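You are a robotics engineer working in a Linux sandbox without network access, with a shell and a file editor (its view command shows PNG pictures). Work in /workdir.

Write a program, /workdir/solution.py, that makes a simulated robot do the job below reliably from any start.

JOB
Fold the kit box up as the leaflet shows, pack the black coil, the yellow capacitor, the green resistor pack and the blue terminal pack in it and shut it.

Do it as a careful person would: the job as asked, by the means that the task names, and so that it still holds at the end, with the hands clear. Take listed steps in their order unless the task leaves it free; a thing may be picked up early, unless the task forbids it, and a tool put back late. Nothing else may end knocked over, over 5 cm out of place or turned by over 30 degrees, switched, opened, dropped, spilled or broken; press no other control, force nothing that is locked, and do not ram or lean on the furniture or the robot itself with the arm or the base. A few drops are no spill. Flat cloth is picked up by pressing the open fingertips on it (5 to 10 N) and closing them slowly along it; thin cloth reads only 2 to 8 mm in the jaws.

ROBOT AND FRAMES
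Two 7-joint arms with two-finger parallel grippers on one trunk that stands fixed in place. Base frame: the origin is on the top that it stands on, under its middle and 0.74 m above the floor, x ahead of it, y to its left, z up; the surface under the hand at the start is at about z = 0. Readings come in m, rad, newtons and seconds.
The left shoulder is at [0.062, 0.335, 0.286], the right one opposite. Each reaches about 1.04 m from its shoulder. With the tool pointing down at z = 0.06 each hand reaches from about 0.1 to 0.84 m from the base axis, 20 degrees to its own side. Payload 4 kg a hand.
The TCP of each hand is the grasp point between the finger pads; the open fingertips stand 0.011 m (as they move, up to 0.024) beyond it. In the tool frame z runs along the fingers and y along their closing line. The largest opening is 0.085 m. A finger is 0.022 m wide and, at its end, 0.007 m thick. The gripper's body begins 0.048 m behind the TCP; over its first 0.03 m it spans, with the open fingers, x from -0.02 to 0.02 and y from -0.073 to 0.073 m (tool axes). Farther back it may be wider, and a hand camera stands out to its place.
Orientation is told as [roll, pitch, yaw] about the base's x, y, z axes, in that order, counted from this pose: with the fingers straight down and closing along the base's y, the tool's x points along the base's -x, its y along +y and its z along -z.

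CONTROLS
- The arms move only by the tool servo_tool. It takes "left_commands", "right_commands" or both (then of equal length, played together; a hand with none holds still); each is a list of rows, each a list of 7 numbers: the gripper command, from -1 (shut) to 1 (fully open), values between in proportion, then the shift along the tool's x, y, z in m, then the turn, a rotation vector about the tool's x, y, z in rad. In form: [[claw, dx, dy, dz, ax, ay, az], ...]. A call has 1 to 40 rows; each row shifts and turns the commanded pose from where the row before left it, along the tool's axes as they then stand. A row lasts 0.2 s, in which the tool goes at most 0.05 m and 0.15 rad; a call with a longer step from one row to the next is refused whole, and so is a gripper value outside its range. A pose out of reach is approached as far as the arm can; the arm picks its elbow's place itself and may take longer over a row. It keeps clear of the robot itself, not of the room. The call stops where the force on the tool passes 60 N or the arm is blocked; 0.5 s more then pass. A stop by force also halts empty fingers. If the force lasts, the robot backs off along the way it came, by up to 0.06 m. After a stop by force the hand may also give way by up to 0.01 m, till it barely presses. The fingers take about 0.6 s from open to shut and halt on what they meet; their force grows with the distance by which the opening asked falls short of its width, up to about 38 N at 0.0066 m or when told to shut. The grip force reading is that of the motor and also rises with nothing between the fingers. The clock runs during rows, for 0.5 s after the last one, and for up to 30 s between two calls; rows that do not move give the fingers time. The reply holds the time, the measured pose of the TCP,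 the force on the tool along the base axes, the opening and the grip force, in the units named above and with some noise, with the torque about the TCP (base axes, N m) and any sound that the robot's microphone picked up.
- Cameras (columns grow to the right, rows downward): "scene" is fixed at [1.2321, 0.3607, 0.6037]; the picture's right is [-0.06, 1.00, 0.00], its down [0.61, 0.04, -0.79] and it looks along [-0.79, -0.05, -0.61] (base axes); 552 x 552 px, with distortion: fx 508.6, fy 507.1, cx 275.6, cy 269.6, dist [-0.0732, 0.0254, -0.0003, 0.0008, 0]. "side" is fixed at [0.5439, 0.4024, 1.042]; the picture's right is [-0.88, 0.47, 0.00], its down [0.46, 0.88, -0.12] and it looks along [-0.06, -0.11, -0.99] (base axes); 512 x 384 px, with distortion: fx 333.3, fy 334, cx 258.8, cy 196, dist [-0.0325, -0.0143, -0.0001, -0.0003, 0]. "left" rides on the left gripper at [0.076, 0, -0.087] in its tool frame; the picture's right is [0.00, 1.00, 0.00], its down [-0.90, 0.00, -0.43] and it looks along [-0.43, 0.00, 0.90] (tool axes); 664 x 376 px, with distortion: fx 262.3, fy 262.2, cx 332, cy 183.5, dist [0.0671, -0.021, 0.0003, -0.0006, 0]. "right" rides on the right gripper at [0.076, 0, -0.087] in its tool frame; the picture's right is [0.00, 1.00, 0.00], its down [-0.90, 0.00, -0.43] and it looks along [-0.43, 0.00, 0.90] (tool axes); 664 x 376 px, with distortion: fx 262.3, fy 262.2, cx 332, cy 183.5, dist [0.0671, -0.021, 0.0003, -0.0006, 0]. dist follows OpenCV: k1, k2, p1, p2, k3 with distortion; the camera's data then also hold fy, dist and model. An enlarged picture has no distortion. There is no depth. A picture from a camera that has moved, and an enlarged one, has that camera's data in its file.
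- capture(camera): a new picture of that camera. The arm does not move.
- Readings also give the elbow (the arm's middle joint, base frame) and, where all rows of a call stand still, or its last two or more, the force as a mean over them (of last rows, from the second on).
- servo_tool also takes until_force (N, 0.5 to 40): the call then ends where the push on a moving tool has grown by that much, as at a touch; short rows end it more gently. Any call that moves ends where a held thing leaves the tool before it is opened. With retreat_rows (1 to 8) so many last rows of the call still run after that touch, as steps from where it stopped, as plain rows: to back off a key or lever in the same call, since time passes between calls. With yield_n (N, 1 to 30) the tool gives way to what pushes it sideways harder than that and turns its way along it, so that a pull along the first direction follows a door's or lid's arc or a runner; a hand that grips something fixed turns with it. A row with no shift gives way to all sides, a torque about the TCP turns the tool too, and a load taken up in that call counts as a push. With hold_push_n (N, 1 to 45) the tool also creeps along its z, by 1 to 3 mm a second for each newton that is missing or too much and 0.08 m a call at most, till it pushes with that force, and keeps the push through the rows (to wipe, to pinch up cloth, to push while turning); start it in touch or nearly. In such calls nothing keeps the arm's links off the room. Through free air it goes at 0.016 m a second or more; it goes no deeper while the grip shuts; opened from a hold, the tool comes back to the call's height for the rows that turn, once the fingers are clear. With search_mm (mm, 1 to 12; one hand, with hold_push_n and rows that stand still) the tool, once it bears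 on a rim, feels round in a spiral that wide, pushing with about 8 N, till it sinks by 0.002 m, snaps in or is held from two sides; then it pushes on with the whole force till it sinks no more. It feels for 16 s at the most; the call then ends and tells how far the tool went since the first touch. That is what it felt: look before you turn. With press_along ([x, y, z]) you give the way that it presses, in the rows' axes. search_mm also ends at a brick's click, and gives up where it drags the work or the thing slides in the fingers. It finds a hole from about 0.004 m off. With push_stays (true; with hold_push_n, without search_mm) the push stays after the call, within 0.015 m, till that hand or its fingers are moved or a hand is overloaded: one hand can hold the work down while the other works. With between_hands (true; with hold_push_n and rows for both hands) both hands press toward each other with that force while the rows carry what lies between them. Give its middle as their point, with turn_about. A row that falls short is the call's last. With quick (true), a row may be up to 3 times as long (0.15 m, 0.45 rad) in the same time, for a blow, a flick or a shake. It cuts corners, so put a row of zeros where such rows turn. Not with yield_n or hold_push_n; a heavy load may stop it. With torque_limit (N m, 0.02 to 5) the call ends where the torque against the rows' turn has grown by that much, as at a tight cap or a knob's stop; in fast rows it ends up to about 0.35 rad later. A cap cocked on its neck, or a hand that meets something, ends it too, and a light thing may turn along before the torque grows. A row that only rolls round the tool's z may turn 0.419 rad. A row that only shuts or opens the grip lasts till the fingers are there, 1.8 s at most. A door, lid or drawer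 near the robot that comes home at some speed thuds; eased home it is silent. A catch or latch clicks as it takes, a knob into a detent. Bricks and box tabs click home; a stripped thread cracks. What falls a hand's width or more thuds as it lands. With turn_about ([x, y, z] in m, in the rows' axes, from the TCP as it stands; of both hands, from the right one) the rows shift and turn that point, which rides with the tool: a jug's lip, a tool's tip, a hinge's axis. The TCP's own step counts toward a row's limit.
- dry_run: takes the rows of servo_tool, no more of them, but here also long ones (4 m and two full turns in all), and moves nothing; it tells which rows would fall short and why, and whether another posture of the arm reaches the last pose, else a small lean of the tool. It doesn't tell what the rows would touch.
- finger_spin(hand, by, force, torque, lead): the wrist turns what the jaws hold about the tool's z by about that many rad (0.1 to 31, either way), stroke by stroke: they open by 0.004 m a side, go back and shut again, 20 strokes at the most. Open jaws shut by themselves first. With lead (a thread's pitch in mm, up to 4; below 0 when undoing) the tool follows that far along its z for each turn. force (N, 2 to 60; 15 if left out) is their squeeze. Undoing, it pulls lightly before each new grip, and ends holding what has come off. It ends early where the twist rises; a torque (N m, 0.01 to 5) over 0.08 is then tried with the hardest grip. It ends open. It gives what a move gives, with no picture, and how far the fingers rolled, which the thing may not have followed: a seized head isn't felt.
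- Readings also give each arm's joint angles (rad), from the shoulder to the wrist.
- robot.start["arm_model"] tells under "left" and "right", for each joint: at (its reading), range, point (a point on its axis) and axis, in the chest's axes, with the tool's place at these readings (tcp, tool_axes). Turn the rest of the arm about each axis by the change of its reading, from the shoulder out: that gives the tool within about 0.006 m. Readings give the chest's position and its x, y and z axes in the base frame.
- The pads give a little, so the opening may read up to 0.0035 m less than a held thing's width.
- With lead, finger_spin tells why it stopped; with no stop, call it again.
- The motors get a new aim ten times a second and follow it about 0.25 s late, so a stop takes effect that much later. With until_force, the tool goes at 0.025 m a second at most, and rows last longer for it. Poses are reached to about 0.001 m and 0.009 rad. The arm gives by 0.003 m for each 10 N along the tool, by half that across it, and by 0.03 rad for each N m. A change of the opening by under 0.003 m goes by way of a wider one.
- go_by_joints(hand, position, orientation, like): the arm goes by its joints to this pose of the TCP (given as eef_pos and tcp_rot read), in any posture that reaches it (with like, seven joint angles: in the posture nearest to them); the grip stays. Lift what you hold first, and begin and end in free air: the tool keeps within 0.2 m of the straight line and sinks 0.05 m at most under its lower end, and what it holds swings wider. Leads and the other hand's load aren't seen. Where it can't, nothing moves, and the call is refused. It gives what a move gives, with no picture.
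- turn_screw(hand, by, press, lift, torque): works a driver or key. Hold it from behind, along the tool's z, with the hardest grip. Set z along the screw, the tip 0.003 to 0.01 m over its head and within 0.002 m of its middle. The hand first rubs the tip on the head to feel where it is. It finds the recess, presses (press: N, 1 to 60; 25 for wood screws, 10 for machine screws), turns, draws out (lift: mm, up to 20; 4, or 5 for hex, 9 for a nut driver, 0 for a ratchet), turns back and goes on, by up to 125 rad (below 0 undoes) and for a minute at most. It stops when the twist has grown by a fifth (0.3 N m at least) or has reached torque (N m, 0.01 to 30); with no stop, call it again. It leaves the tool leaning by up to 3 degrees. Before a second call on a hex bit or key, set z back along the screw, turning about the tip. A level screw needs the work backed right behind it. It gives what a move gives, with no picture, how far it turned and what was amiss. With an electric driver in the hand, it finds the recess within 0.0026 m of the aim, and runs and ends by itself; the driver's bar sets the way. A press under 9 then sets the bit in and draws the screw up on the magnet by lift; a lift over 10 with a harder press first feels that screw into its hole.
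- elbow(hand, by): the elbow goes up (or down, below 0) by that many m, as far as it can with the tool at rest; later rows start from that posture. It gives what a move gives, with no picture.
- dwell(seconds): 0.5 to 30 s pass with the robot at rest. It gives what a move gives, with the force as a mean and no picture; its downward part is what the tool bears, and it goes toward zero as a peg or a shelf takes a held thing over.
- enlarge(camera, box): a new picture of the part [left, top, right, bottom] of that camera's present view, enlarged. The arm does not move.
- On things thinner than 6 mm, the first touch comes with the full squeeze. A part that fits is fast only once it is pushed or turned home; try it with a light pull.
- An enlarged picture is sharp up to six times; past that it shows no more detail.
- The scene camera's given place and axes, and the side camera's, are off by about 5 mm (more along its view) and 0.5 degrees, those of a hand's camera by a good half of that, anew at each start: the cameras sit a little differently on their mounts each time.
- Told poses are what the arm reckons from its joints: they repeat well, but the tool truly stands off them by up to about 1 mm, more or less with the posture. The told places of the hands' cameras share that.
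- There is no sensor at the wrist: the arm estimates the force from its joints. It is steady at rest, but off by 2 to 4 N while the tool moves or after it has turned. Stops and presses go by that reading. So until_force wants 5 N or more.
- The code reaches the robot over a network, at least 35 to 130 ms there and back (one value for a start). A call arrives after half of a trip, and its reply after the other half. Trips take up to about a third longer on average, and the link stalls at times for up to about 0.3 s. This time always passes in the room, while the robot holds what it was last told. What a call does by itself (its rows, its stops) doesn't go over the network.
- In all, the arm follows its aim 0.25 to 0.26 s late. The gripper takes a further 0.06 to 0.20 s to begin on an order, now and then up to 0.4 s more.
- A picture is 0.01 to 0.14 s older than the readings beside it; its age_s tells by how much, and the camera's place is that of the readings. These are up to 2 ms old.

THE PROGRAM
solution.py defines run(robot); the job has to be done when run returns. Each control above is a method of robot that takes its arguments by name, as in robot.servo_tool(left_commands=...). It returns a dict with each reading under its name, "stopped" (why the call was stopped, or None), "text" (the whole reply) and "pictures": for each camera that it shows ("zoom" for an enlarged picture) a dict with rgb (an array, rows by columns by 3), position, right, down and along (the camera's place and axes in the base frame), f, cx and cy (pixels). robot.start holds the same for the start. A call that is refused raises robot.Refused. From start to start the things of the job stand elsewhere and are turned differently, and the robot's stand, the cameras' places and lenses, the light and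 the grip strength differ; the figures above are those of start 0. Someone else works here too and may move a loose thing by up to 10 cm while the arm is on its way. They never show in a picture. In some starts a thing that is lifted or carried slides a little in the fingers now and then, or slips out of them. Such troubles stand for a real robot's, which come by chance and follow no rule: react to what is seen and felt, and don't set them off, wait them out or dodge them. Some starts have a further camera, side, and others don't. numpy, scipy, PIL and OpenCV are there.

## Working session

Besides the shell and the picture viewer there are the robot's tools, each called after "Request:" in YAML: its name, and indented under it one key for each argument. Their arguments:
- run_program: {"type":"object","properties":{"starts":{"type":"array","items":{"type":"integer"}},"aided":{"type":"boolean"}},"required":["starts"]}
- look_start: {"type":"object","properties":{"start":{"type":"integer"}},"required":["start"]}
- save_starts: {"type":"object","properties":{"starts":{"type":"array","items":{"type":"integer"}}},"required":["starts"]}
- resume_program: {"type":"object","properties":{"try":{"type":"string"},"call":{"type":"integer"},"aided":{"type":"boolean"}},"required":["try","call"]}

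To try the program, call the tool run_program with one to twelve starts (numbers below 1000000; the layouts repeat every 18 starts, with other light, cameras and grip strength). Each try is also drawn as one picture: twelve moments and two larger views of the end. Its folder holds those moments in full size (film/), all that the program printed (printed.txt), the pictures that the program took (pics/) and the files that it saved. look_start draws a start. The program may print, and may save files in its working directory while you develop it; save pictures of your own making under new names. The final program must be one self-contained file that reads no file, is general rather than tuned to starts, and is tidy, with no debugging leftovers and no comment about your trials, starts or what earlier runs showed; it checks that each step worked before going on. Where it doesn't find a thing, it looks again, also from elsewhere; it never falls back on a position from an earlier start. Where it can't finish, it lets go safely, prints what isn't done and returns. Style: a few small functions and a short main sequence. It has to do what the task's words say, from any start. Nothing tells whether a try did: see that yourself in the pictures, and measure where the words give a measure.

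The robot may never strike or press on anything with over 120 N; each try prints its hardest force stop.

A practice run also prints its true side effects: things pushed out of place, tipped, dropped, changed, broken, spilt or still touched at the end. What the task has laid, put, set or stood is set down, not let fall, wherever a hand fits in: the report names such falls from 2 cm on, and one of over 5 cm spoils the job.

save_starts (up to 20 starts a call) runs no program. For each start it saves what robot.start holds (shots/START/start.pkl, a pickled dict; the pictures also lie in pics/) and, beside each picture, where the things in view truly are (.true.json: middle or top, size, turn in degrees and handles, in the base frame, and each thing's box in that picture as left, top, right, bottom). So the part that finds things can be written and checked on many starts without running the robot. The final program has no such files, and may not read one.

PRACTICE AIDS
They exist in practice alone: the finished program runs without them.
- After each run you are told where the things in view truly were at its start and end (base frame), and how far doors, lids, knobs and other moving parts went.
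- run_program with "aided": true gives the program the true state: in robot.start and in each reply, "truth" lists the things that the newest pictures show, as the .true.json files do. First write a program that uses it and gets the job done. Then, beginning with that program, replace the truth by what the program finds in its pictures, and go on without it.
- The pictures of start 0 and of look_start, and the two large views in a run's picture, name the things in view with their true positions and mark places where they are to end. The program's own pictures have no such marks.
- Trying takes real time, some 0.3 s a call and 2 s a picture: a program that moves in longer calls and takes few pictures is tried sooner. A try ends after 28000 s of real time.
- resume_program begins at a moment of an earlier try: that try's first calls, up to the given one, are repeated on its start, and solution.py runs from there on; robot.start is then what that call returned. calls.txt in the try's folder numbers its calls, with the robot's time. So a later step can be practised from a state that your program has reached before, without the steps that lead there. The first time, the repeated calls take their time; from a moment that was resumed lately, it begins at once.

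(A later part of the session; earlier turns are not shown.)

```bash
cd /workdir; cat src/a_geometry.py src/b_vision.py src/c_rig.py
```

```text
"""Fold the kit box as its leaflet shows, pack the four parts in it and shut it.

Lengths are in metres and angles in degrees. The box frame lies under the middle of the base:
u points to the front wall, v to the left of u and z up.
"""
import contextlib
import re

import cv2
import numpy as np
from scipy import fft, ndimage
from scipy.spatial import KDTree
from scipy.spatial.transform import Rotation

X, Y, Z = np.eye(3)
FINGERS_DOWN = np.diag([-1.0, 1, -1])
HAND = {1: 'left', -1: 'right'}
SIDE = {'left': 1, 'right': -1}
OTHER = {'left': 'right', 'right': 'left'}
CELL, CELLS, CORNER = 0.005, 288, np.array([-0.3, -0.72, 0])  # the grid of table maps
GROUND = CORNER + CELL * np.moveaxis(np.mgrid[:CELLS, :CELLS, :1][..., 0], 0, -1)

PARTS = {'black coil': (0.048, 0.048, 0.021), 'yellow capacitor': (0.046, 0.032, 0.021),
         'green resistor pack': (0.066, 0.036, 0.018), 'blue terminal pack': (0.062, 0.044, 0.021)}


class Unfinished(Exception):
    """The job cannot be carried on."""


class Blocked(Exception):
    """A move did not get to its end."""


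# ---------------------------------------------------------------- geometry

def vec(*values):
    return np.array(values, float)


def cs(deg):
    return np.cos(np.radians(deg)), np.sin(np.radians(deg))


def heading(deg):
    return vec(*cs(deg), 0)


def bearing(v):
    return np.degrees(np.arctan2(v[1], v[0]))


def length(v):
    return np.linalg.norm(v, axis=-1)


def wrap(deg, period=360):
    return (deg + period / 2) % period - period / 2


def rot(axis, deg):
    return cv2.Rodrigues(axis * np.radians(deg))[0]


def axes(x, z):
    return np.array([x, np.cross(z, x), z]).T


def upright(camera, toward=0, lean=0):
    """Tool axes with the fingers down, the camera on one heading and the wrist leaning to another."""
    return rot(heading(toward + 90), lean) @ rot(Z, camera + 180) @ FINGERS_DOWN


def tip(opening):
    """How far the fingertips stand beyond the TCP."""
    return np.sqrt(0.0575 ** 2 - (opening / 2 - 0.0055) ** 2) - 0.0328


def wrist(waypoint, behind=0.31):
    return waypoint[0] - behind * waypoint[1][:, 2]


class Frame:
    def __init__(self, origin=np.zeros(3), turn=np.eye(3)):
        self.origin, self.turn = origin, turn

    def point(self, p):
        return self.origin + np.asarray(p) @ self.turn.T

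    def local(self, p):
        return (p - self.origin) @ self.turn

    def hinged(self, pivot, axis, deg):
        turn = rot(axis, deg)
        return Frame(self.point(pivot - turn @ pivot), self.turn @ turn)

    def pitched(self, deg):
        """The frame of the tray when it is tipped about its front edge."""
        return self.hinged(0.0928 * X, Y, deg)

    def folded(self, **angles):
        """The frame that rides with the last of a chain of folded panels."""
        for name, deg in angles.items():
            self = self.hinged(*PANELS[name][1:3], deg)
        return self

    def tips(self, p, turn, opening=0.0, finger=np.zeros(3), edge=0.0):
        """The waypoint that puts the fingertips, or the one on the side given by finger, at p."""
        across = np.sign(turn[:, 1] @ finger) * opening / 2
        return self.point(p - turn @ vec(edge, across, tip(opening))), self.turn @ turn, opening


def lying(pose):
    return Frame(vec(pose[0], pose[1], 0), rot(Z, pose[2]))


def rim(corners, *heights):
    """Points round the lower and the upper face of a prism."""
    ring = np.concatenate([np.linspace(a, b, int(length(b - a) / 0.005) + 1, endpoint=False)
                           for a, b in zip(corners, np.roll(corners, -1, 0))])
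    return np.array([np.c_[ring, np.full(len(ring), z)] for z in heights])


def blank():
    """The panels of the blank, drawn in mm: name -> (parent, point on the crease, its axis, rim)."""
    across = {'base': (None, (-91.3, 86.4), (91.3, 86.4)),
              'front': ('base', (91.3, 88.2), (142.4, 88.2)),
              'top': ('front', (142.4, 85), (149.4, 85)),
              'inner': ('top', (149.4, 84), (198.5, 81)),
              'back': ('base', (-91.3, 88.2), (-142.4, 88.2)),
              'lid': ('back', (-142.4, 83), (-316, 83)),
              'flap': ('lid', (-316, 78), (-358, 67))}
    panels = {name: (parent, (half[0][0], 0), -np.sign(half[0][0]) * Y, half + [(u, -v) for u, v in half[::-1]])
              for name, (parent, *half) in across.items()}
    wing = vec((-310, 82.2), (-294, 125.5), (-198, 125.5), (-177, 120), (-160, 105), (-150, 82.2))
    for s, name in HAND.items():
        panels[name + '_wing'] = 'lid', (0, s * 82.2), s * X, wing * (1, s)
        panels[name + '_side'] = 'base', (0, s * 86.4), s * X, vec((-88, 86.4), (88, 86.4), (88, 138), (-88, 138)) * (1, s)
        for e, end in ((1, '_front'), (-1, '_back')):
            ear = vec((88.2, 89.5), (146, 89.5), (146, 126), (127, 136), (88.2, 136)) * (e, s)
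            panels[name + end + '_ear'] = name + '_side', (e * 88.2, 0), -e * Y, ear
    return {name: (parent, vec(*crease, 1.5) / 1000, axis, rim(vec(*corners) / 1000, 0, 0.003))
            for name, (parent, crease, axis, corners) in panels.items()}


PANELS = blank()
SQUARE, ROUND = vec((1, 1), (-1, 1), (-1, -1), (1, -1)) / 2, np.c_[cs(np.arange(0, 360, 11.25))] / 2
COIL = rim(0.043 * ROUND, 0.002, 0.019), rim(0.048 * ROUND, 0.019, 0.021), rim(SQUARE * (0.032, 0.014), 0.021, 0.021)


def shape(thing, state):
    """The rims of the convex pieces of the box or of a part, in the base frame."""
    if thing in PARTS:
        long, wide, high = PARTS[thing]
        pieces = COIL if thing == 'black coil' else [rim(SQUARE * (long, wide), 0, high)]
        return [lying(state[thing]).point(points) for points in pieces]
    frames = {'base': lying(state['box']).pitched(state['pitch'])}
    for name, (parent, pivot, axis, _) in list(PANELS.items())[1:]:
        frames[name] = frames[parent].hinged(pivot, axis, state[name])
    return [frame.point(PANELS[name][3]) for name, frame in frames.items()]


# ---------------------------------------------------------------- vision

def project(pic, points, state):
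    """Pixels of points, allowing for how the camera really sits on its mount."""
    d = (points - pic['position']) @ np.array([pic['right'], pic['down'], pic['along']]).T
    mount = state.get(pic.get('camera'), np.zeros(6))
    d = d @ cv2.Rodrigues(mount[3:])[0] + mount[:3]
    xy = d[..., :2] / np.maximum(d[..., 2:], 0.02)
    k1, k2 = pic.get('dist', (0, 0))[:2]
    r2 = np.minimum((xy ** 2).sum(-1, keepdims=True), 2.5)
    return xy * (1 + r2 * (k1 + r2 * k2)) * (pic['f'], pic.get('fy', pic['f'])) + (pic['cx'], pic['cy'])


def sample(image, pixels, outside=np.nan):
    return ndimage.map_coordinates(image, [pixels[..., 1], pixels[..., 0]], order=1, cval=outside)


def blur(image, sigma):
    return cv2.GaussianBlur(image.astype(np.float32), (0, 0), sigma)


def ramp(value, zero, one):
    return np.clip((value - zero) / (one - zero), 0, 1)


def develop(pic, camera, casts):
    """Add log colours relative to the table's, which is the coldest large surface in view."""
    r, g, b = cv2.split(np.log(blur(pic['rgb'], 0.8) + 8))
    lit, warm = g > np.log(70), r - b
    if camera not in casts:
        table = lit & (abs(warm - np.percentile(warm[lit], 8)) < 0.05)
        casts[camera] = np.median((r - g)[table]), np.median((g - b)[table])
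    red, green = casts[camera]
    level = np.median(np.r_[g[lit & (abs(warm - red - green) < 0.03)], np.full(2000, np.log(145))])
    return {**pic, 'cx': pic['cx'] - 0.5, 'cy': pic['cy'] - 0.5, 'camera': camera, 'size': g.shape,
            'tones': (r - g - red, g - b - green, g - level)}


def colour(pic, thing):
    """How much each pixel looks like the thing, from 0 to 1. The coil is known by its winding and its label."""
    if thing in pic:
        return pic[thing]
    red, green, light = pic['tones']
    centimetre = 0.01 * pic['f'] / pic['position'][2]
    if thing == 'table':
        like = (abs(blur(red + green, 1.5)) < 0.06) & (light > -1.2) & (light < 0.3)
    elif thing == 'box':
        like = ramp(green + red / 2, 0.05, 0.29) * ramp(green, 0.6, 0.45) * ramp(red, -0.15, -0.05)
    elif thing == 'black coil':
        grey = ramp(blur(abs(red) + abs(green), centimetre / 4), 0.3, 0.2)
        alone = ramp(blur(grey * ramp(light, 0.25, 0.4), 3 * centimetre), 0.22, 0.12)
        spot = light - ndimage.grey_opening(light, int(1.6 * centimetre))
        label = grey * alone * ramp(spot, 0.1, 0.35) * ramp(light + spot / 2, 0.05, 0.4)
        like = np.maximum(label, ramp(red - 0.6 * green, 0.04, 0.1) * ramp(red, 0.15, 0.3))
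    else:
        like = {'yellow capacitor': ramp(green - red, 0.27, 0.58) * ramp(red, -0.15, -0.08),
                'green resistor pack': ramp(red, -0.05, -0.3) * ramp(green, 0.03, 0.1),
                'blue terminal pack': ramp(green, -0.1, -0.3) * ramp(red, -0.05, -0.15)}[thing]
        near = ndimage.distance_transform_edt(blur(like, 1) < 0.4) < 4 * centimetre
        like = np.maximum(like, near * ramp(light, 0.2, 0.4) * ramp(green, 0.2, 0.15) / 2)
    pic[thing] = like.astype(np.float32)
    return pic[thing]


def silhouette(pic, thing, state):
    """The pixels that should have the thing's colour. The coil's second piece, its flange, covers the first."""
    mask = np.zeros(pic['size'], np.float32)
    for n, points in enumerate(shape(thing, state)):
        hull = cv2.convexHull((project(pic, points, state).reshape(-1, 2) * 8).astype(np.int32))
        cv2.fillConvexPoly(mask, hull, int((thing, n) != ('black coil', 1)), shift=3)
    return mask


def hidden(pic, arms):
    """The pixels that the arms, given as chains of points, may cover."""
    mask = np.zeros(pic['size'], np.uint8)
    for point in arms:
        depth = (point - pic['position']) @ pic['along']
        if depth > 0.1:
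            cv2.circle(mask, project(pic, point, {}).astype(int).tolist(), int(0.06 * pic['f'] / depth), 1, -1)
    return mask


def looking_down(position):
    """The camera at a given place whose picture is the grid of table maps."""
    cy, cx, f = (position - CORNER) / CELL
    return {'position': position, 'right': Y, 'down': X, 'along': -Z, 'f': f, 'cx': cx, 'cy': cy, 'size': (CELLS, CELLS)}


def search(pics, thing, state, yaws, region):
    """The pose in a region of the table at which the thing's silhouette matches the pictures best."""
    maps = [sample(colour(pic, thing) * (1 - 0.6 * pic['hidden']), project(pic, GROUND, state), 0) for pic in pics]
    spectra = [fft.rfft2(image - blur(image, 5)) for image in maps]
    cell = tuple(((state[thing] - CORNER)[:2] / CELL).astype(int))
    found = []
    for yaw in yaws:
        guess = {**state, thing: GROUND[cell] + yaw * Z}
        masks = [silhouette(looking_down(pic['position']), thing, guess) for pic in pics]
        match = fft.irfft2(sum(spectrum * fft.rfft2(mask).conj() for spectrum, mask in zip(spectra, masks)))
        match = np.roll(match, cell, (0, 1))[region]
        found.append((match.max(), *GROUND[region][match.argmax(), :2], yaw))
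    return vec(*max(found)[1:])


def gauge(pics, state, crease):
    """The angle of a crease whose silhouette matches best; the expected one where the pictures don't tell."""
    contrasts = [(colour(pic, 'box') - blur(colour(pic, 'box'), 6)) / 2.4 for pic in pics]

    def match(deg):
        masks = [silhouette(pic, 'box', {**state, crease: deg}) for pic in pics]
        return sum(map(np.vdot, contrasts, masks)) - 4 * np.sqrt(abs(deg - state[crease]))

    return max(np.arange(state[crease], min(state[crease], 0) - 4, -4), key=match)


def outline(pic, thing, state, reach):
    """For each rim point: its outward normal in the picture (in metres a pixel, zero if it is not on
    the outline) and the place along that normal at which the thing's colour ends (NaN if unseen)."""
    rims = [project(pic, points, state) for points in shape(thing, state)]
    at = np.concatenate(rims, 1)
    normal = np.concatenate([np.roll(r, 1, 1) - np.roll(r, -1, 1) for r in rims], 1)[..., ::-1] * (1, -1)
    normal /= length(normal)[..., None] + 1e-9
    mask = silhouette(pic, thing, state)
    normal *= np.nan_to_num(np.trunc(1.1 * (sample(mask, at - 2 * normal) - sample(mask, at + 2 * normal))))[..., None]
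    pixel = (np.concatenate(shape(thing, state), 1) - pic['position']) @ pic['along'] / pic['f']
    on = normal.any(-1) & (pixel * pic['f'] > 0.05) & (sample(pic['hidden'], at, 1) == 0)
    steps = np.linspace(-1, 1, 41)
    line = at[on, None] + normal[on, None] * (steps * reach / pixel[on, None])[..., None]
    drop = np.nan_to_num(sum(np.sign(k) * sample(colour(pic, thing), line - k * normal[on, None]) for k in (-3, -1, 1, 3)))
    best = (drop * (1 - 0.3 * steps ** 2)).argmax(1)
    normal *= (on * pixel)[..., None]
    edge = np.full(on.shape, np.nan)
    edge[on] = np.where((drop.max(1) > 0.45) & (best % 40 > 0), (line[range(len(best)), best] * normal[on]).sum(-1), np.nan)
    return normal, edge


def fit(pics, thing, state, slack, reaches=(0.02, 0.012, 0.006, 0.005)):
    """Move the entries of the state named in slack till the thing's outline lies on its edges in the
    pictures. Returns the new state and the share of the outline that each picture bears out."""
    cuts = np.cumsum([np.size(s) for s in slack.values()])

    def moved(x):
        return {**state, **{k: state[k] + s * part.squeeze() for (k, s), part in zip(slack.items(), np.split(x, cuts))}}

    def misses(x):
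        now = moved(x)
        points = np.concatenate(shape(thing, now), 1)
        return np.concatenate([((project(pic, points, now) * normal).sum(-1) - edge)[np.isfinite(edge)]
                               for pic, (normal, edge) in zip(pics, seen)])

    x, unit = np.zeros(cuts[-1]), np.eye(cuts[-1])
    for reach in reaches:
        seen = [outline(pic, thing, moved(x), reach) for pic in pics]
        miss = left = misses(x)
        slope = np.array([misses(x + 0.01 * e) - miss for e in unit]) / 0.01
        for _ in range(8):
            weighted = slope / (1 + (4 * left / reach) ** 2) ** 2 / 0.003 ** 2
            step = -np.linalg.solve(weighted @ slope.T + unit, weighted @ miss + x)
            left = miss + step @ slope
        x = x + step
    hits = np.split(abs(left) < 0.0025, np.cumsum([np.isfinite(edge).sum() for _, edge in seen]))
    return moved(x), [hit.sum() / (8 + normal.any(-1).sum()) for hit, (normal, _) in zip(hits, seen)]


# ---------------------------------------------------------------- the robot

class Rig:
    """Both arms and the cameras, and what is known of the things on the table.

    A waypoint is (TCP position, tool axes, opening). The state holds (x, y, yaw) of the box and of
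    each part, the angle of each crease and how each camera sits on its mount."""

    def __init__(self, robot):
        self.robot, self.reply, self.casts, self.clicks = robot, robot.start, {}, 0
        self.aim = {hand: self.pose(hand) for hand in OTHER}
        self.shoulder = {hand: np.add(self.reply['chest position'], self.reply['arm_model'][hand]['point'][1])
                         for hand in OTHER}
        self.in_reach = (GROUND[..., 0] > -0.1) & np.any([length(GROUND - s) < 0.97 for s in self.shoulder.values()], 0)
        self.state = {**dict.fromkeys([*PANELS, 'pitch'], 0.0), **dict.fromkeys(['box', *PARTS], GROUND.mean((0, 1))),
                      **dict.fromkeys(['scene', *OTHER], np.zeros(6))}

    @property
    def box(self):
        return lying(self.state['box'])

    def opening(self, hand):
        return self.reply[hand + '_opening']

    def pose(self, hand):
        turn = Rotation.from_euler('xyz', self.reply[hand + '_tcp_rot']).as_matrix() @ FINGERS_DOWN
        return vec(*self.reply[hand + '_eef_pos']), turn, self.opening(hand)

    def posture(self, hand, waypoint):
        """How far the wrist is from the shoulder, and how far the camera is turned from facing away from it."""
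        arm = wrist(waypoint) - self.shoulder[hand]
        return length(arm), wrap(bearing(waypoint[1][:, 0]) - bearing(arm))

    def unwind(self, hand, waypoint):
        """Go by the joints to a waypoint with the fingers down, in the plain elbow-up posture."""
        first, last = -SIDE[hand] * vec(bearing(waypoint[0] - self.shoulder[hand]), self.posture(hand, waypoint)[1])
        like = np.radians([first, 28, 0, 80, 0, 72, last])
        angles = Rotation.from_matrix(waypoint[1] @ FINGERS_DOWN).as_euler('xyz')
        try:
            self.reply = self.robot.go_by_joints(hand=hand, position=waypoint[0].tolist(), orientation=angles.tolist(),
                                                 like=like.tolist())
            self.aim[hand] = self.pose(hand) if self.reply['stopped'] else waypoint
        except self.robot.Refused:
            self.move(**{hand: [waypoint]})

    def path(self, hand, waypoints, step):
        """Waypoints one row apart. The first leg turns the way that the last joint has room for."""
        path = [self.aim[hand]]
        (p, turn, _), first = path[0], waypoints[0]
        roll = self.posture(hand, first)[1] + SIDE[hand] * np.degrees(self.reply[hand + '_joint angles'][6])
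        if 110 < abs(roll) < 320 and max(turn[2, 2], first[1][2, 2]) < -0.6:
            roll += wrap(bearing(first[1][:, 0]) - bearing(turn[:, 0]) - roll)
            waypoints = [((p + first[0]) / 2, upright(bearing(turn[:, 0]) + roll / 2), first[2]), *waypoints]
        for goal, goal_turn, opening in waypoints:
            p, turn, _ = path[-1]
            spin = Rotation.from_matrix(turn.T @ goal_turn).as_rotvec()
            rows = int(max(length(goal - p) / step, length(spin) / 0.14)) + 1
            path += [(p + (goal - p) * t, turn @ cv2.Rodrigues(spin * t)[0], opening) for t in np.linspace(0, 1, rows + 1)[1:]]
        return path[1:]

    def row(self, hand, waypoint):
        (p, turn, _), self.aim[hand] = self.aim[hand], waypoint
        spin = Rotation.from_matrix(turn.T @ waypoint[1]).as_rotvec()
        return vec(min(1, waypoint[2] / 0.0425 - 1), *(waypoint[0] - p) @ turn, *spin).tolist()

    def move(self, step=0.04, touch=None, **ways):
        """Take the hands through their waypoints; a hand without any keeps its aim.
        Returns True if the move ended early at a touch of the given force."""
        paths = {hand: self.path(hand, ways.get(hand) or [self.aim[hand]], step) for hand in OTHER}
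        count = max(map(len, paths.values()))
        paths = {hand: path + path[-1:] * (count - len(path)) for hand, path in paths.items()}
        rows = {hand + '_commands': [self.row(hand, waypoint) for waypoint in path[:40]] for hand, path in paths.items()}
        self.reply = self.robot.servo_tool(**rows, **({'until_force': touch} if touch else {}))
        self.clicks += str(self.reply.get('heard')).count('click')
        stop, done = self.reply['stopped'], 40
        for hand in OTHER:
            aim = self.aim[hand]
            short = hand + ' hand out of reach' in self.reply['text']
            if stop or short:
                self.aim[hand] = (*self.pose(hand)[:2], aim[2])
            if short and not stop and length(aim[0] - self.aim[hand][0]) > 0.012:
                raise Blocked(f'the {hand} hand cannot reach')
        if stop:
            if 'held thing' not in stop:
                if touch:
                    return True
                raise Blocked(stop)
            done = int(re.search(r'row (\d+)|$', stop).group(1) or min(count, 40)) - 1
        return done < count and self.move(step, touch, **{hand: path[done:] for hand, path in paths.items()})

    def go(self, hand, waypoints, touch=None):
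        return self.move(touch=touch, **{hand: waypoints})

    def settle(self):
        """Rows are relative, so the aims drift. Set them by the readings; both hands must be in free air."""
        for hand, (_, turn, opening) in self.aim.items():
            p, read, _ = self.pose(hand)
            self.aim[hand] = p, Rotation.from_matrix([turn, turn, read]).mean().as_matrix(), opening

    def picture(self, camera, points=None):
        """A new picture; from the scene camera, enlarged to the given points if they are in its view."""
        whole = self.robot.start['pictures']['scene']
        pixels = np.zeros((1, 2)) if points is None else project(whole, points, {}).reshape(-1, 2)
        half = np.ptp(pixels, axis=0).max() / 2 + 25
        middle = (pixels.min(0) + pixels.max(0)) / 2
        crop = np.clip([middle - half, middle + half], 0, whole['rgb'].shape[1::-1]).round()
        if min(crop[1] - crop[0]) > 40:
            pic = self.robot.enlarge(camera=camera, box=crop.ravel().tolist())['pictures']['zoom']
        else:
            pic = self.robot.capture(camera=camera)['pictures'][camera]
        joints = [(s * (1, 1, 0), s, self.reply[hand + '_elbow'], wrist(self.aim[hand]), wrist(self.aim[hand], 0.06))
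                  for hand, s in self.shoulder.items()]
        pic = develop(pic, camera, self.casts)
        pic['hidden'] = hidden(pic, np.concatenate([np.linspace(a, b, 10) for arm in joints for a, b in zip(arm, arm[1:])]))
        return pic

    def views(self, thing, hands=OTHER):
        return [self.picture('scene', np.concatenate(shape(thing, self.state), 1)), *map(self.picture, hands)]


# ---------------------------------------------------------------- finding things

def parked(hand, work=np.zeros(3)):
    """Up and out of the way of the other hand's work."""
    s = SIDE[hand]
    return Frame().tips(vec(0.36, s * max(0.3, s * work[1] + 0.24), 0.36), upright(s * 60), 0.085)


def rise(rig, height=0.15):
    """Open the fingers and lift both hands straight up."""
    now = {hand: (p, turn, max(0.06, rig.opening(hand) + 0.015)) for hand, (p, turn, _) in rig.aim.items()}
    rig.move(**{hand: [w] * 4 + [(np.maximum(w[0], (-1, -1, height)), *w[1:])] for hand, w in now.items()})


def let_go(rig):
    """Lower whatever part is held till it rests on something, then take both hands away."""
    for hand, (p, turn, opening) in list(rig.aim.items()):
        if opening == 0 and rig.opening(hand) > 0.025:
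            rig.go(hand, [(vec(p[0], p[1], 0.02), turn, 0)], touch=12)
    rise(rig)


def attempt(rig, action, *arguments):
    """Carry out an action, letting go if it is blocked, and bring the hands back above the box."""
    try:
        action(rig, *arguments)
        hover(rig)
    except Blocked as reason:
        print(f'{action.__name__} was broken off: {reason}')
        let_go(rig)
        find(rig, 'box', look_round(rig, rig.box.origin))
        hover(rig)


def inside(rig, name):
    return rig.state['front'] > 60 and abs(rig.box.local(rig.state[name])[:2]).max() < 0.08


def hover(rig, height=0.2):
    """Both hands above the base with their cameras on the outside, where all cameras see the box."""
    x, y, yaw = rig.state['box']
    frame = lying((max(x, 0.34), y, np.clip(yaw, -10, 10)))
    rig.move(**{hand: [frame.tips(vec(0, s * 0.12, height), upright(s * 90), 0.085)] for s, hand in HAND.items()})
    rig.settle()


def find(rig, thing, pics, slack=None):
    """Update the pose of the box or of a part, searching for it if it is not where it was. True if seen."""
    turn, yaws, rate = (3, range(-180, 180, 4), np.mean) if thing == 'box' else (20, range(0, 180, 15), max)
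    enough = 0.55 if thing == 'black coil' else 0.33
    slack = {thing: vec(0.01, 0.01, turn), **(slack or {})}
    state, shares = fit(pics, thing, rig.state, slack)
    if rate(shares) < 0.55:
        moved = dict(rig.state)
        for _ in range(2):
            moved[thing] = search(pics, thing, moved, yaws, rig.in_reach)
        state, shares = max((state, shares), fit(pics, thing, moved, slack), key=lambda found: sum(found[1]))
    if rate(shares) > enough:
        rig.state = state
    return rate(shares) > enough


def locate(rig, hands=OTHER, **expected):
    """Look at the box. Returns the creases that stand well short of their expected angles."""
    rig.state.update(expected)
    slack = {name: 4 for name in [*PANELS, 'pitch'] if abs(rig.state[name]) > 3}
    pics = rig.views('box', hands)
    if not find(rig, 'box', pics, slack) and not find(rig, 'box', [rig.picture('scene')], slack):
        raise Blocked('the box is not in sight')
    for name in expected:
        rig.state[name] = gauge(pics, rig.state, name)
    return [name for name, deg in expected.items() if rig.state[name] < deg - 22]


def look_round(rig, middle):
    """Pictures of the table round a point, from two sides with each hand and from the scene camera."""
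    frame, pics = lying((np.clip(middle[0], 0.36, 0.45), np.clip(middle[1], -0.15, 0.15), 0)), []
    rise(rig)
    for s, hand in HAND.items():
        rig.unwind(hand, frame.tips(vec(0.13, s * 0.14, 0.32), upright(-s * 25), 0.085))
    pics += map(rig.picture, OTHER)
    rig.move(**{hand: [frame.tips(vec(0, s * 0.16, 0.3), upright(s * 100 + 10), 0.085)] for s, hand in HAND.items()})
    return pics + [*map(rig.picture, OTHER), rig.picture('scene')]


def survey(rig):
    """Find the flat blank, calibrate the cameras on it, find the parts and map the table."""
    find(rig, 'box', [rig.picture('scene')])
    rise(rig, 0.36)
    pics, mount = [], np.repeat((0.003, 0.005), 3)
    for aside in (0, -0.2, 0.2):
        pics += look_round(rig, rig.box.point(-0.08 * X) + aside * Y)
        slack = {'left': mount, 'right': mount, 'scene': 2 * mount}
        missing = [] if find(rig, 'box', pics, slack) and find(rig, 'box', pics + rig.views('box', ()), slack) else ['box']
        missing += [name for name in PARTS if not find(rig, name, pics)]
        if not missing:
            return Table(rig, pics)
    raise Unfinished('not found: ' + ', '.join(missing))
```

```bash
cd /workdir; cat src/d_table.py src/z_main.py
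```

```text
# ---------------------------------------------------------------- room on the table

FLAT = np.concatenate([points[0, ::5] for *_, points in PANELS.values()])
EDGES = vec((0, 0.15, 0), (0, -0.15, 0))
SLID = np.r_[FLAT, 1.13 * EDGES]
FINGER_ROOM = vec((0.23, -0.02, 0), (0.23, 0.045, 0))
CAMERA_ROOM = vec(*[(u, s * v, 0) for s in HAND for u, v in ((-0.17, 0.16), (-0.06, 0.2), (0, 0.2), (0.06, 0.2), (0.17, 0.16))])
PRESSED = vec((0, 0.06, 0), (0, -0.06, 0), (0.06, 0.04, 0), (0.1, -0.05, 0))


def placed(poses, points):
    """Points of the box frame in the base frame, for many poses (x, y, yaw) at once."""
    c, s = cs(poses[..., 2, None, None])
    return poses[..., None, :] * (1, 1, 0) + c * points + s * np.cross(Z, points)


def lack(value, wanted):
    return np.maximum(wanted - value, 0)


def clearance(state, name, points):
    """How far points are from a part, along the table."""
    beyond = abs(lying(state[name]).local(points)) - vec(*PARTS[name]) / 2
    return length(np.maximum(beyond[..., :2], 0))


class Table:
    """Maps of how far each spot is from the table's edge and from what else stands on it."""

    def __init__(self, rig, pics):
        self.rig = rig
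        views = [sample(colour(pic, 'table') * (1 - pic['hidden']), project(pic, GROUND, rig.state), 0) for pic in pics]
        bare = ndimage.binary_opening(np.max(views, 0) > 0.5)
        ours = np.any([silhouette(looking_down(100 * Z), thing, rig.state) for thing in ('box', *PARTS)], 0)
        labels = ndimage.label(ndimage.binary_closing(bare | ours, iterations=4))[0]
        clear = labels == np.median(labels[ours])
        top = cv2.fillConvexPoly(np.uint8(clear & bare), cv2.convexHull(cv2.findNonZero(np.uint8(clear & bare))), 1) > 0
        taken = ndimage.binary_opening(top & ~clear, iterations=2)
        for post in (Z, *rig.shoulder.values()):
            taken |= length((GROUND - post)[..., :2]) < 0.048
        self.maps = {name: (ndimage.distance_transform_edt(mask) - ndimage.distance_transform_edt(~mask)) * CELL
                     for name, mask in (('edge', top), ('things', ~taken))}
        self.goal = self.work_place()

    def room(self, name, points):
        cells = np.clip(np.rint((points - CORNER) / CELL).astype(int), 0, CELLS - 1)
        return self.maps[name][cells[..., 0], cells[..., 1]].min(-1)

    def work_place(self):
        """The pose of the blank at which both hands reach all round it and have room."""
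        poses = np.mgrid[0.26:0.56:0.01, -0.1:0.3:0.01, -36:13:4].reshape(3, -1).T
        left, right = (length((placed(poses, vec(*spots)) - self.rig.shoulder[hand])[..., :2]) for hand, spots in
                       (('left', [(-0.12, 0.125, 0)]), ('right', [(0.09, -0.05, 0), (0, -0.16, 0)])))
        low = np.r_[SLID, FINGER_ROOM]
        faults = (lack(self.room('things', placed(poses, np.r_[low, CAMERA_ROOM])), 0.02) + lack(0.69, right.max(1))
                  + lack(self.room('edge', placed(poses, PRESSED)), 0.02) + lack(np.c_[left, right].min(1), 0.275))
        in_way = sum(clearance(self.rig.state, name, placed(poses, low)).min(1) < 0.02 for name in PARTS)
        return poses[np.argmin(60 * faults + length((poses - (0.45, 0.16, -4)) / (0.2, 0.2, 30)) + 0.15 * in_way)]

    def route(self):
        """Poses along which the blank can slide to the goal, found by bending the straight way at random."""
        start, goal, random, found = self.rig.state['box'], self.goal, np.random.default_rng(0), []
        blend = np.array([np.interp(np.linspace(0, 3, 25), range(4), knot) for knot in np.eye(4)]).T
        turn = wrap(goal[2] - start[2])
        for turn in [turn] + [turn - 360 * np.sign(turn)] * int(abs(turn) > 120):
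            best = np.linspace(start, (*goal[:2], start[2] + turn), 4)
            for spread in 0.06 * 0.75 ** np.arange(9):
                knots = np.repeat(best[None], 80, 0)
                knots[1:, 1:3] += random.normal(size=(79, 2, 3)) * spread * (1, 1, 200)
                poses = blend @ knots
                swept = placed(poses, SLID)
                faults = lack(self.room('things', swept), 0.02) + lack(self.room('edge', placed(poses, np.r_[EDGES, PRESSED])), 0.01)
                cost = 30 * faults.mean(1) + length(np.diff(swept, axis=1)).mean(2).sum(1)
                best = knots[cost.argmin()]
            found.append((cost.min(), blend @ best))
        return min(found, key=lambda way: way[0])[1]

    def free_spot(self, name, keep_off, hand, reach):
        """The nearest spot for a part that is clear of the given points and of all else, and handy for an arm."""
        spots, state = GROUND[::3, ::3].reshape(-1, 3), self.rig.state
        ways = np.linspace(spots, state[name] * (1, 1, 0), 10, axis=1)
        arm, across = length((spots - self.rig.shoulder[hand])[:, :2]), -SIDE[hand] * spots[:, 1]
        faults = (lack(self.room('edge', ways[:, :1]), 0.06) + lack(self.room('things', ways[:, :1]), 0.11)
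                  + lack(self.room('things', ways), 0.1) + lack(KDTree(keep_off).query(spots)[0], 0.075)
                  + sum(lack(clearance(state, other, spots), 0.07) for other in PARTS if other != name)
                  + lack(arm, 0.28) + lack(reach, arm) + lack(spots[:, 0], 0.15) + lack(0.06, across) / 15)
        return spots[np.argmin(30 * faults + length(spots - ways[:, -1]))]


def slide(rig, poses):
    """Slide the flat blank as far along the poses as the arms can without crossing. A fingertip of each
    hand clamps it by its edges; where one finds no table beside the edge, they drag it from above."""
    strokes = [(k, poses[np.cumsum(k * cs(poses[:, 2])[0] < -0.2) == 0]) for k in HAND]
    k, poses = max(strokes, key=lambda stroke: len(stroke[1]))

    def at(pose, s, out, z):
        finger = abs(heading(pose[2])) @ (0.007, 0.011, 0)
        p = lying(pose).point(vec(0, k * s * (out + finger), z))
        return Frame().tips(p + 0.011 * X, upright(0, 0, 30 * ramp(p[0], 0.33, 0.12)), edge=0.011)

    def both(poses, out, *heights):
        return {hand: [at(pose, s, out, z) for pose in poses for z in heights] for s, hand in HAND.items()}

    for wide, tight in ((0.146, 0.134), (0.07, 0.07)):
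        rig.move(**both(poses[:1], wide, 0.08, 0.03))
        rig.move(touch=25, **both(poses[:1], wide, -0.005))
        heights = [rig.pose(hand)[0][2] - tip(0) for hand in OTHER]
        if max(heights) > 0.008:
            raise Blocked('something is in the way of the fingers')
        if min(heights) > -0.0028:
            break
        rig.move(**both(poses[:1], wide, 0.03))
    rig.move(**both(poses[:1], wide, -0.0007))
    rig.move(0.008, **both([poses[0], *poses[::3], poses[-1]], tight, -0.0007))
    rig.move(**both(poses[-1:], wide, 0, 0.002, 0.05))
    rig.state['box'] = vec(*poses[-1, :2], wrap(poses[-1, 2]))


def drag(rig, poses):
    """Draw the box along the poses by its left side wall."""
    def at(pose, z, opening):
        return lying(pose).tips(vec(0, 0.088, z), upright(0), opening)

    first, last = poses[0], poses[-1]
    rig.move(left=[at(first, z, 0.045) for z in (0.09, 0.09, 0.03)] + [at(first, 0.03, 0)] * 5, right=[parked('right')])
    rig.go('left', [at(pose, 0.03, 0) for pose in poses[::3]] + [at(last, z, 0.045) for z in (0.03, 0.03, 0.03, 0.03, 0.09)])
    rig.state['box'] = last


def make_room(rig, table):
    """Bring the box to where it can be folded, first putting aside the parts that are in its way."""
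    flat = rig.state['left_side'] < 30
    needed = SLID[SLID[:, 0] < 0.09] if rig.state['front'] > 60 else np.r_[SLID, FINGER_ROOM]
    for _ in range(14):
        pics, outside = [rig.picture('scene')], [name for name in PARTS if not inside(rig, name)]
        for name in outside:
            find(rig, name, pics)
        there = length(placed(table.goal, needed) - placed(rig.state['box'], needed)).max() < (0.022 if flat else 0.06)
        way = rig.state['box'][None] if there else table.route()
        swept = placed(way, needed).reshape(-1, 3)
        blocking = [name for name in outside if clearance(rig.state, name, swept).min() < (0.012 if there else 0.02)]
        if blocking:
            attempt(rig, put_aside, table, blocking[0], swept, 0.82)
        elif there:
            return
        elif flat:
            attempt(rig, slide, way)
        else:
            attempt(rig, drag, way)
        locate(rig)
    raise Unfinished('there is no room to work on the box')


# ---------------------------------------------------------------- handling the parts

def holding(spot, camera, lean, width, z, opening=0.0):
    """The waypoint at which the pads hold a part that is z above the spot."""
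    p = spot * (1, 1, 0) + 0.007 * cs(lean)[1] * heading(camera) + (z + 0.006 + abs(lean) / 9000) * Z
    return (*Frame().tips(p, upright(camera, camera + 180, lean), width)[:2], opening)


def strain(rig, hand, waypoint):
    """How far a waypoint is outside what the arm does with ease, ahead of the trunk and clear of it."""
    arm, roll = rig.posture(hand, waypoint)
    trunk = length(np.linspace(rig.shoulder[hand], wrist(waypoint), 30)[:, :2]).min()
    return lack(0.71, arm) + lack(arm, 0.26) + lack(160, abs(roll)) / 500 + lack(trunk, 0.11) + lack(wrist(waypoint)[0], 0.08)


def best_grip(rig, table, name, hands=OTHER, least_lean=-30):
    """The hand, camera heading, lean and width for taking a part, keeping the fingers off its neighbours."""
    state, (long, wide, _) = rig.state, PARTS[name]
    usual = 'left' if state[name][1] > -0.1 else 'right'

    def cost(grip):
        hand, camera, lean, width = grip
        waypoint = holding(state[name], *grip[1:], 0)
        fingers = lying((*state[name][:2], camera)).point(np.outer((1, -1), (width / 2 + 0.016) * Y))
        tight = sum(lack(clearance(state, other, fingers).min(), 0.018) for other in PARTS if other != name)
        tight += inside(rig, name) * lack(0.068, abs(rig.box.local(fingers)).max())
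        body = Frame(*waypoint[:2]).point([(0, 0.07, -0.06), (0, -0.07, -0.06), (0.09, 0, -0.09), (0, 0, -0.15), (0, 0, -0.3)])
        faults = 3 * strain(rig, hand, waypoint) + tight + lack(table.room('things', body), 0.01) / 2
        return 3000 * faults + max(lean, -2 * lean) + 400 * width + abs(rig.posture(hand, waypoint)[1]) / 30 + 30 * (hand != usual)

    return min(((hand, state[name][2] + turn, lean, long if turn % 180 else wide) for hand in hands
                for turn in range(0, 360, 15 if long == wide else 90) for lean in (-25, -15, 0, 15, 25, 35, 45) if lean >= least_lean), key=cost)


def take(rig, table, name, *limits):
    """Grip a part, after a last look from right above it. Returns the grip, or None if that failed."""
    for _ in range(4):
        hand, *grip = best_grip(rig, table, name, *limits)
        was, opening = rig.state[name], min(0.085, grip[2] + 0.022)
        rig.move(**{hand: [holding(was, *grip, z, opening) for z in (0.13, 0.075)], OTHER[hand]: [parked(OTHER[hand], was)]})
        if not find(rig, name, rig.views(name, [hand])):
            if not find(rig, name, look_round(rig, was)):
                return None
        elif length((rig.state[name] - was) / (1, 1, 1000)) < 0.015:
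            break
    else:
        return None
    spot = rig.state[name]
    grip[0] += spot[2] - was[2]
    rig.go(hand, [holding(spot, *grip, z, opening) for z in (0.06, 0.045, 0.03, 0.015, 0.005, 0)]
           + [holding(spot, *grip, 0)] * 6)
    return (hand, *grip) if rig.opening(hand) > 0.012 else None


def carry(rig, name, grip, spot, camera):
    """Carry a gripped part low over the table till it hangs above a spot. Returns the grip as it then is."""
    hand, first, lean, width = grip
    start = rig.state[name] * (1, 1, 0)
    rolls = [rig.posture(hand, holding(p, c, lean, width, 0))[1] for p, c in ((start, first), (spot, camera))]
    turn = rolls[1] - rolls[0] + wrap(camera - first - rolls[1] + rolls[0])
    shares = np.linspace(0, 1, 2 + int(length(spot - start) / 0.04))
    places = start + np.outer(shares, spot - start)
    heights = np.interp(abs(rig.box.local(places))[:, :2].max(1), (0.16, 0.2), (0.075 if rig.state['front'] else 0.032, 0.032))
    rig.go(hand, [holding(p, first + turn * k, lean, width, z) for p, k, z in zip(places, shares, heights)])
    rig.state[name] = vec(*spot[:2], rig.state[name][2] + turn)
    if rig.opening(hand) < 0.012:
        raise Blocked(f'the {name} slipped out')
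    return hand, camera, lean, width


def set_down(rig, grip, spot):
    hand, *grip = grip
    rig.go(hand, [holding(spot, *grip, spot[2])], touch=12)
    rig.go(hand, [holding(spot, *grip, spot[2] + z, rig.opening(hand) + 0.008) for z in (0, 0, 0, 0, 0.02, 0.13)])


def put_aside(rig, table, name, keep_off, reach):
    hand = best_grip(rig, table, name)[0]
    spot = table.free_spot(name, keep_off, hand, reach)
    arm = (spot - rig.shoulder[hand])[:2]
    grip = take(rig, table, name, [hand], min(45, (length(arm) - 0.7) * 200))
    if grip:
        camera = min(bearing(arm) + np.arange(-150, 151, 15),
                     key=lambda c: strain(rig, hand, holding(spot, c, *grip[2:], 0)) + abs(wrap(c - grip[1])) / 20000)
        set_down(rig, carry(rig, name, grip, spot, camera), spot)
    rise(rig)




# ---------------------------------------------------------------- the job

def fold(rig, table, action, angles, *arguments):
    """Do one step of the leaflet, and again if its creases do not then stand at about the given angles."""
    for _ in range(3):
        make_room(rig, table)
        attempt(rig, action, *arguments)
        short = locate(rig, **angles)
        if not short:
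            return
    raise Unfinished('these creases are not folded: ' + ', '.join(short))


def not_packed(rig):
    """The parts that are not seen in their corners from right above the tray."""
    rig.move(left=[rig.box.tips(0.2 * Z, upright(0), 0.085)], right=[parked('right')])
    pics = [rig.picture('scene'), rig.picture('left')]
    return [name for name, corner in CORNERS.items()
            if not find(rig, name, pics) or length((rig.box.point(corner) - rig.state[name])[:2]) > 0.022]


def pack_all(rig, table):
    missing = list(PARTS)
    for _ in range(16):
        attempt(rig, pack, table, missing[0])
        locate(rig)
        missing = not_packed(rig)
        if not missing:
            return hover(rig)
    raise Unfinished('these parts are not in the box: ' + ', '.join(missing))


STEPS = {
    'raise the left side': (fold, raise_side, dict(left_side=74, left_front_ear=-11, left_back_ear=-11), 1),
    'raise the right side': (fold, raise_side, dict(right_side=74, right_front_ear=-11, right_back_ear=-11), -1),
    'turn the left ears in': (fold, turn_ears_in, dict(left_side=68, left_front_ear=84, left_back_ear=84), 1),
    'turn the right ears in': (fold, turn_ears_in, dict(right_side=68, right_front_ear=84, right_back_ear=84), -1),
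    'lock the front wall': (fold, make_front, dict(left_side=89, right_side=89, front=90, top=82, inner=98)),
    'crease the lid': (fold, crease_lid, dict(back=32, lid=14, left_wing=52, right_wing=52, flap=42)),
    'pack the parts': (pack_all,),
    'shut the box': (fold, shut, dict(back=90, lid=90, left_wing=88, right_wing=88, flap=88)),
}


def run(robot):
    rig, to_do = Rig(robot), list(STEPS)
    try:
        table = survey(rig)
        hover(rig)
        locate(rig)
        for name, (step, *arguments) in STEPS.items():
            step(rig, table, *arguments)
            to_do.remove(name)
    except (Unfinished, Blocked, robot.Refused) as reason:
        print(f'Stopped: {reason}. Not done: {", ".join(to_do)}.')
        with contextlib.suppress(Blocked, robot.Refused):
            let_go(rig)
```

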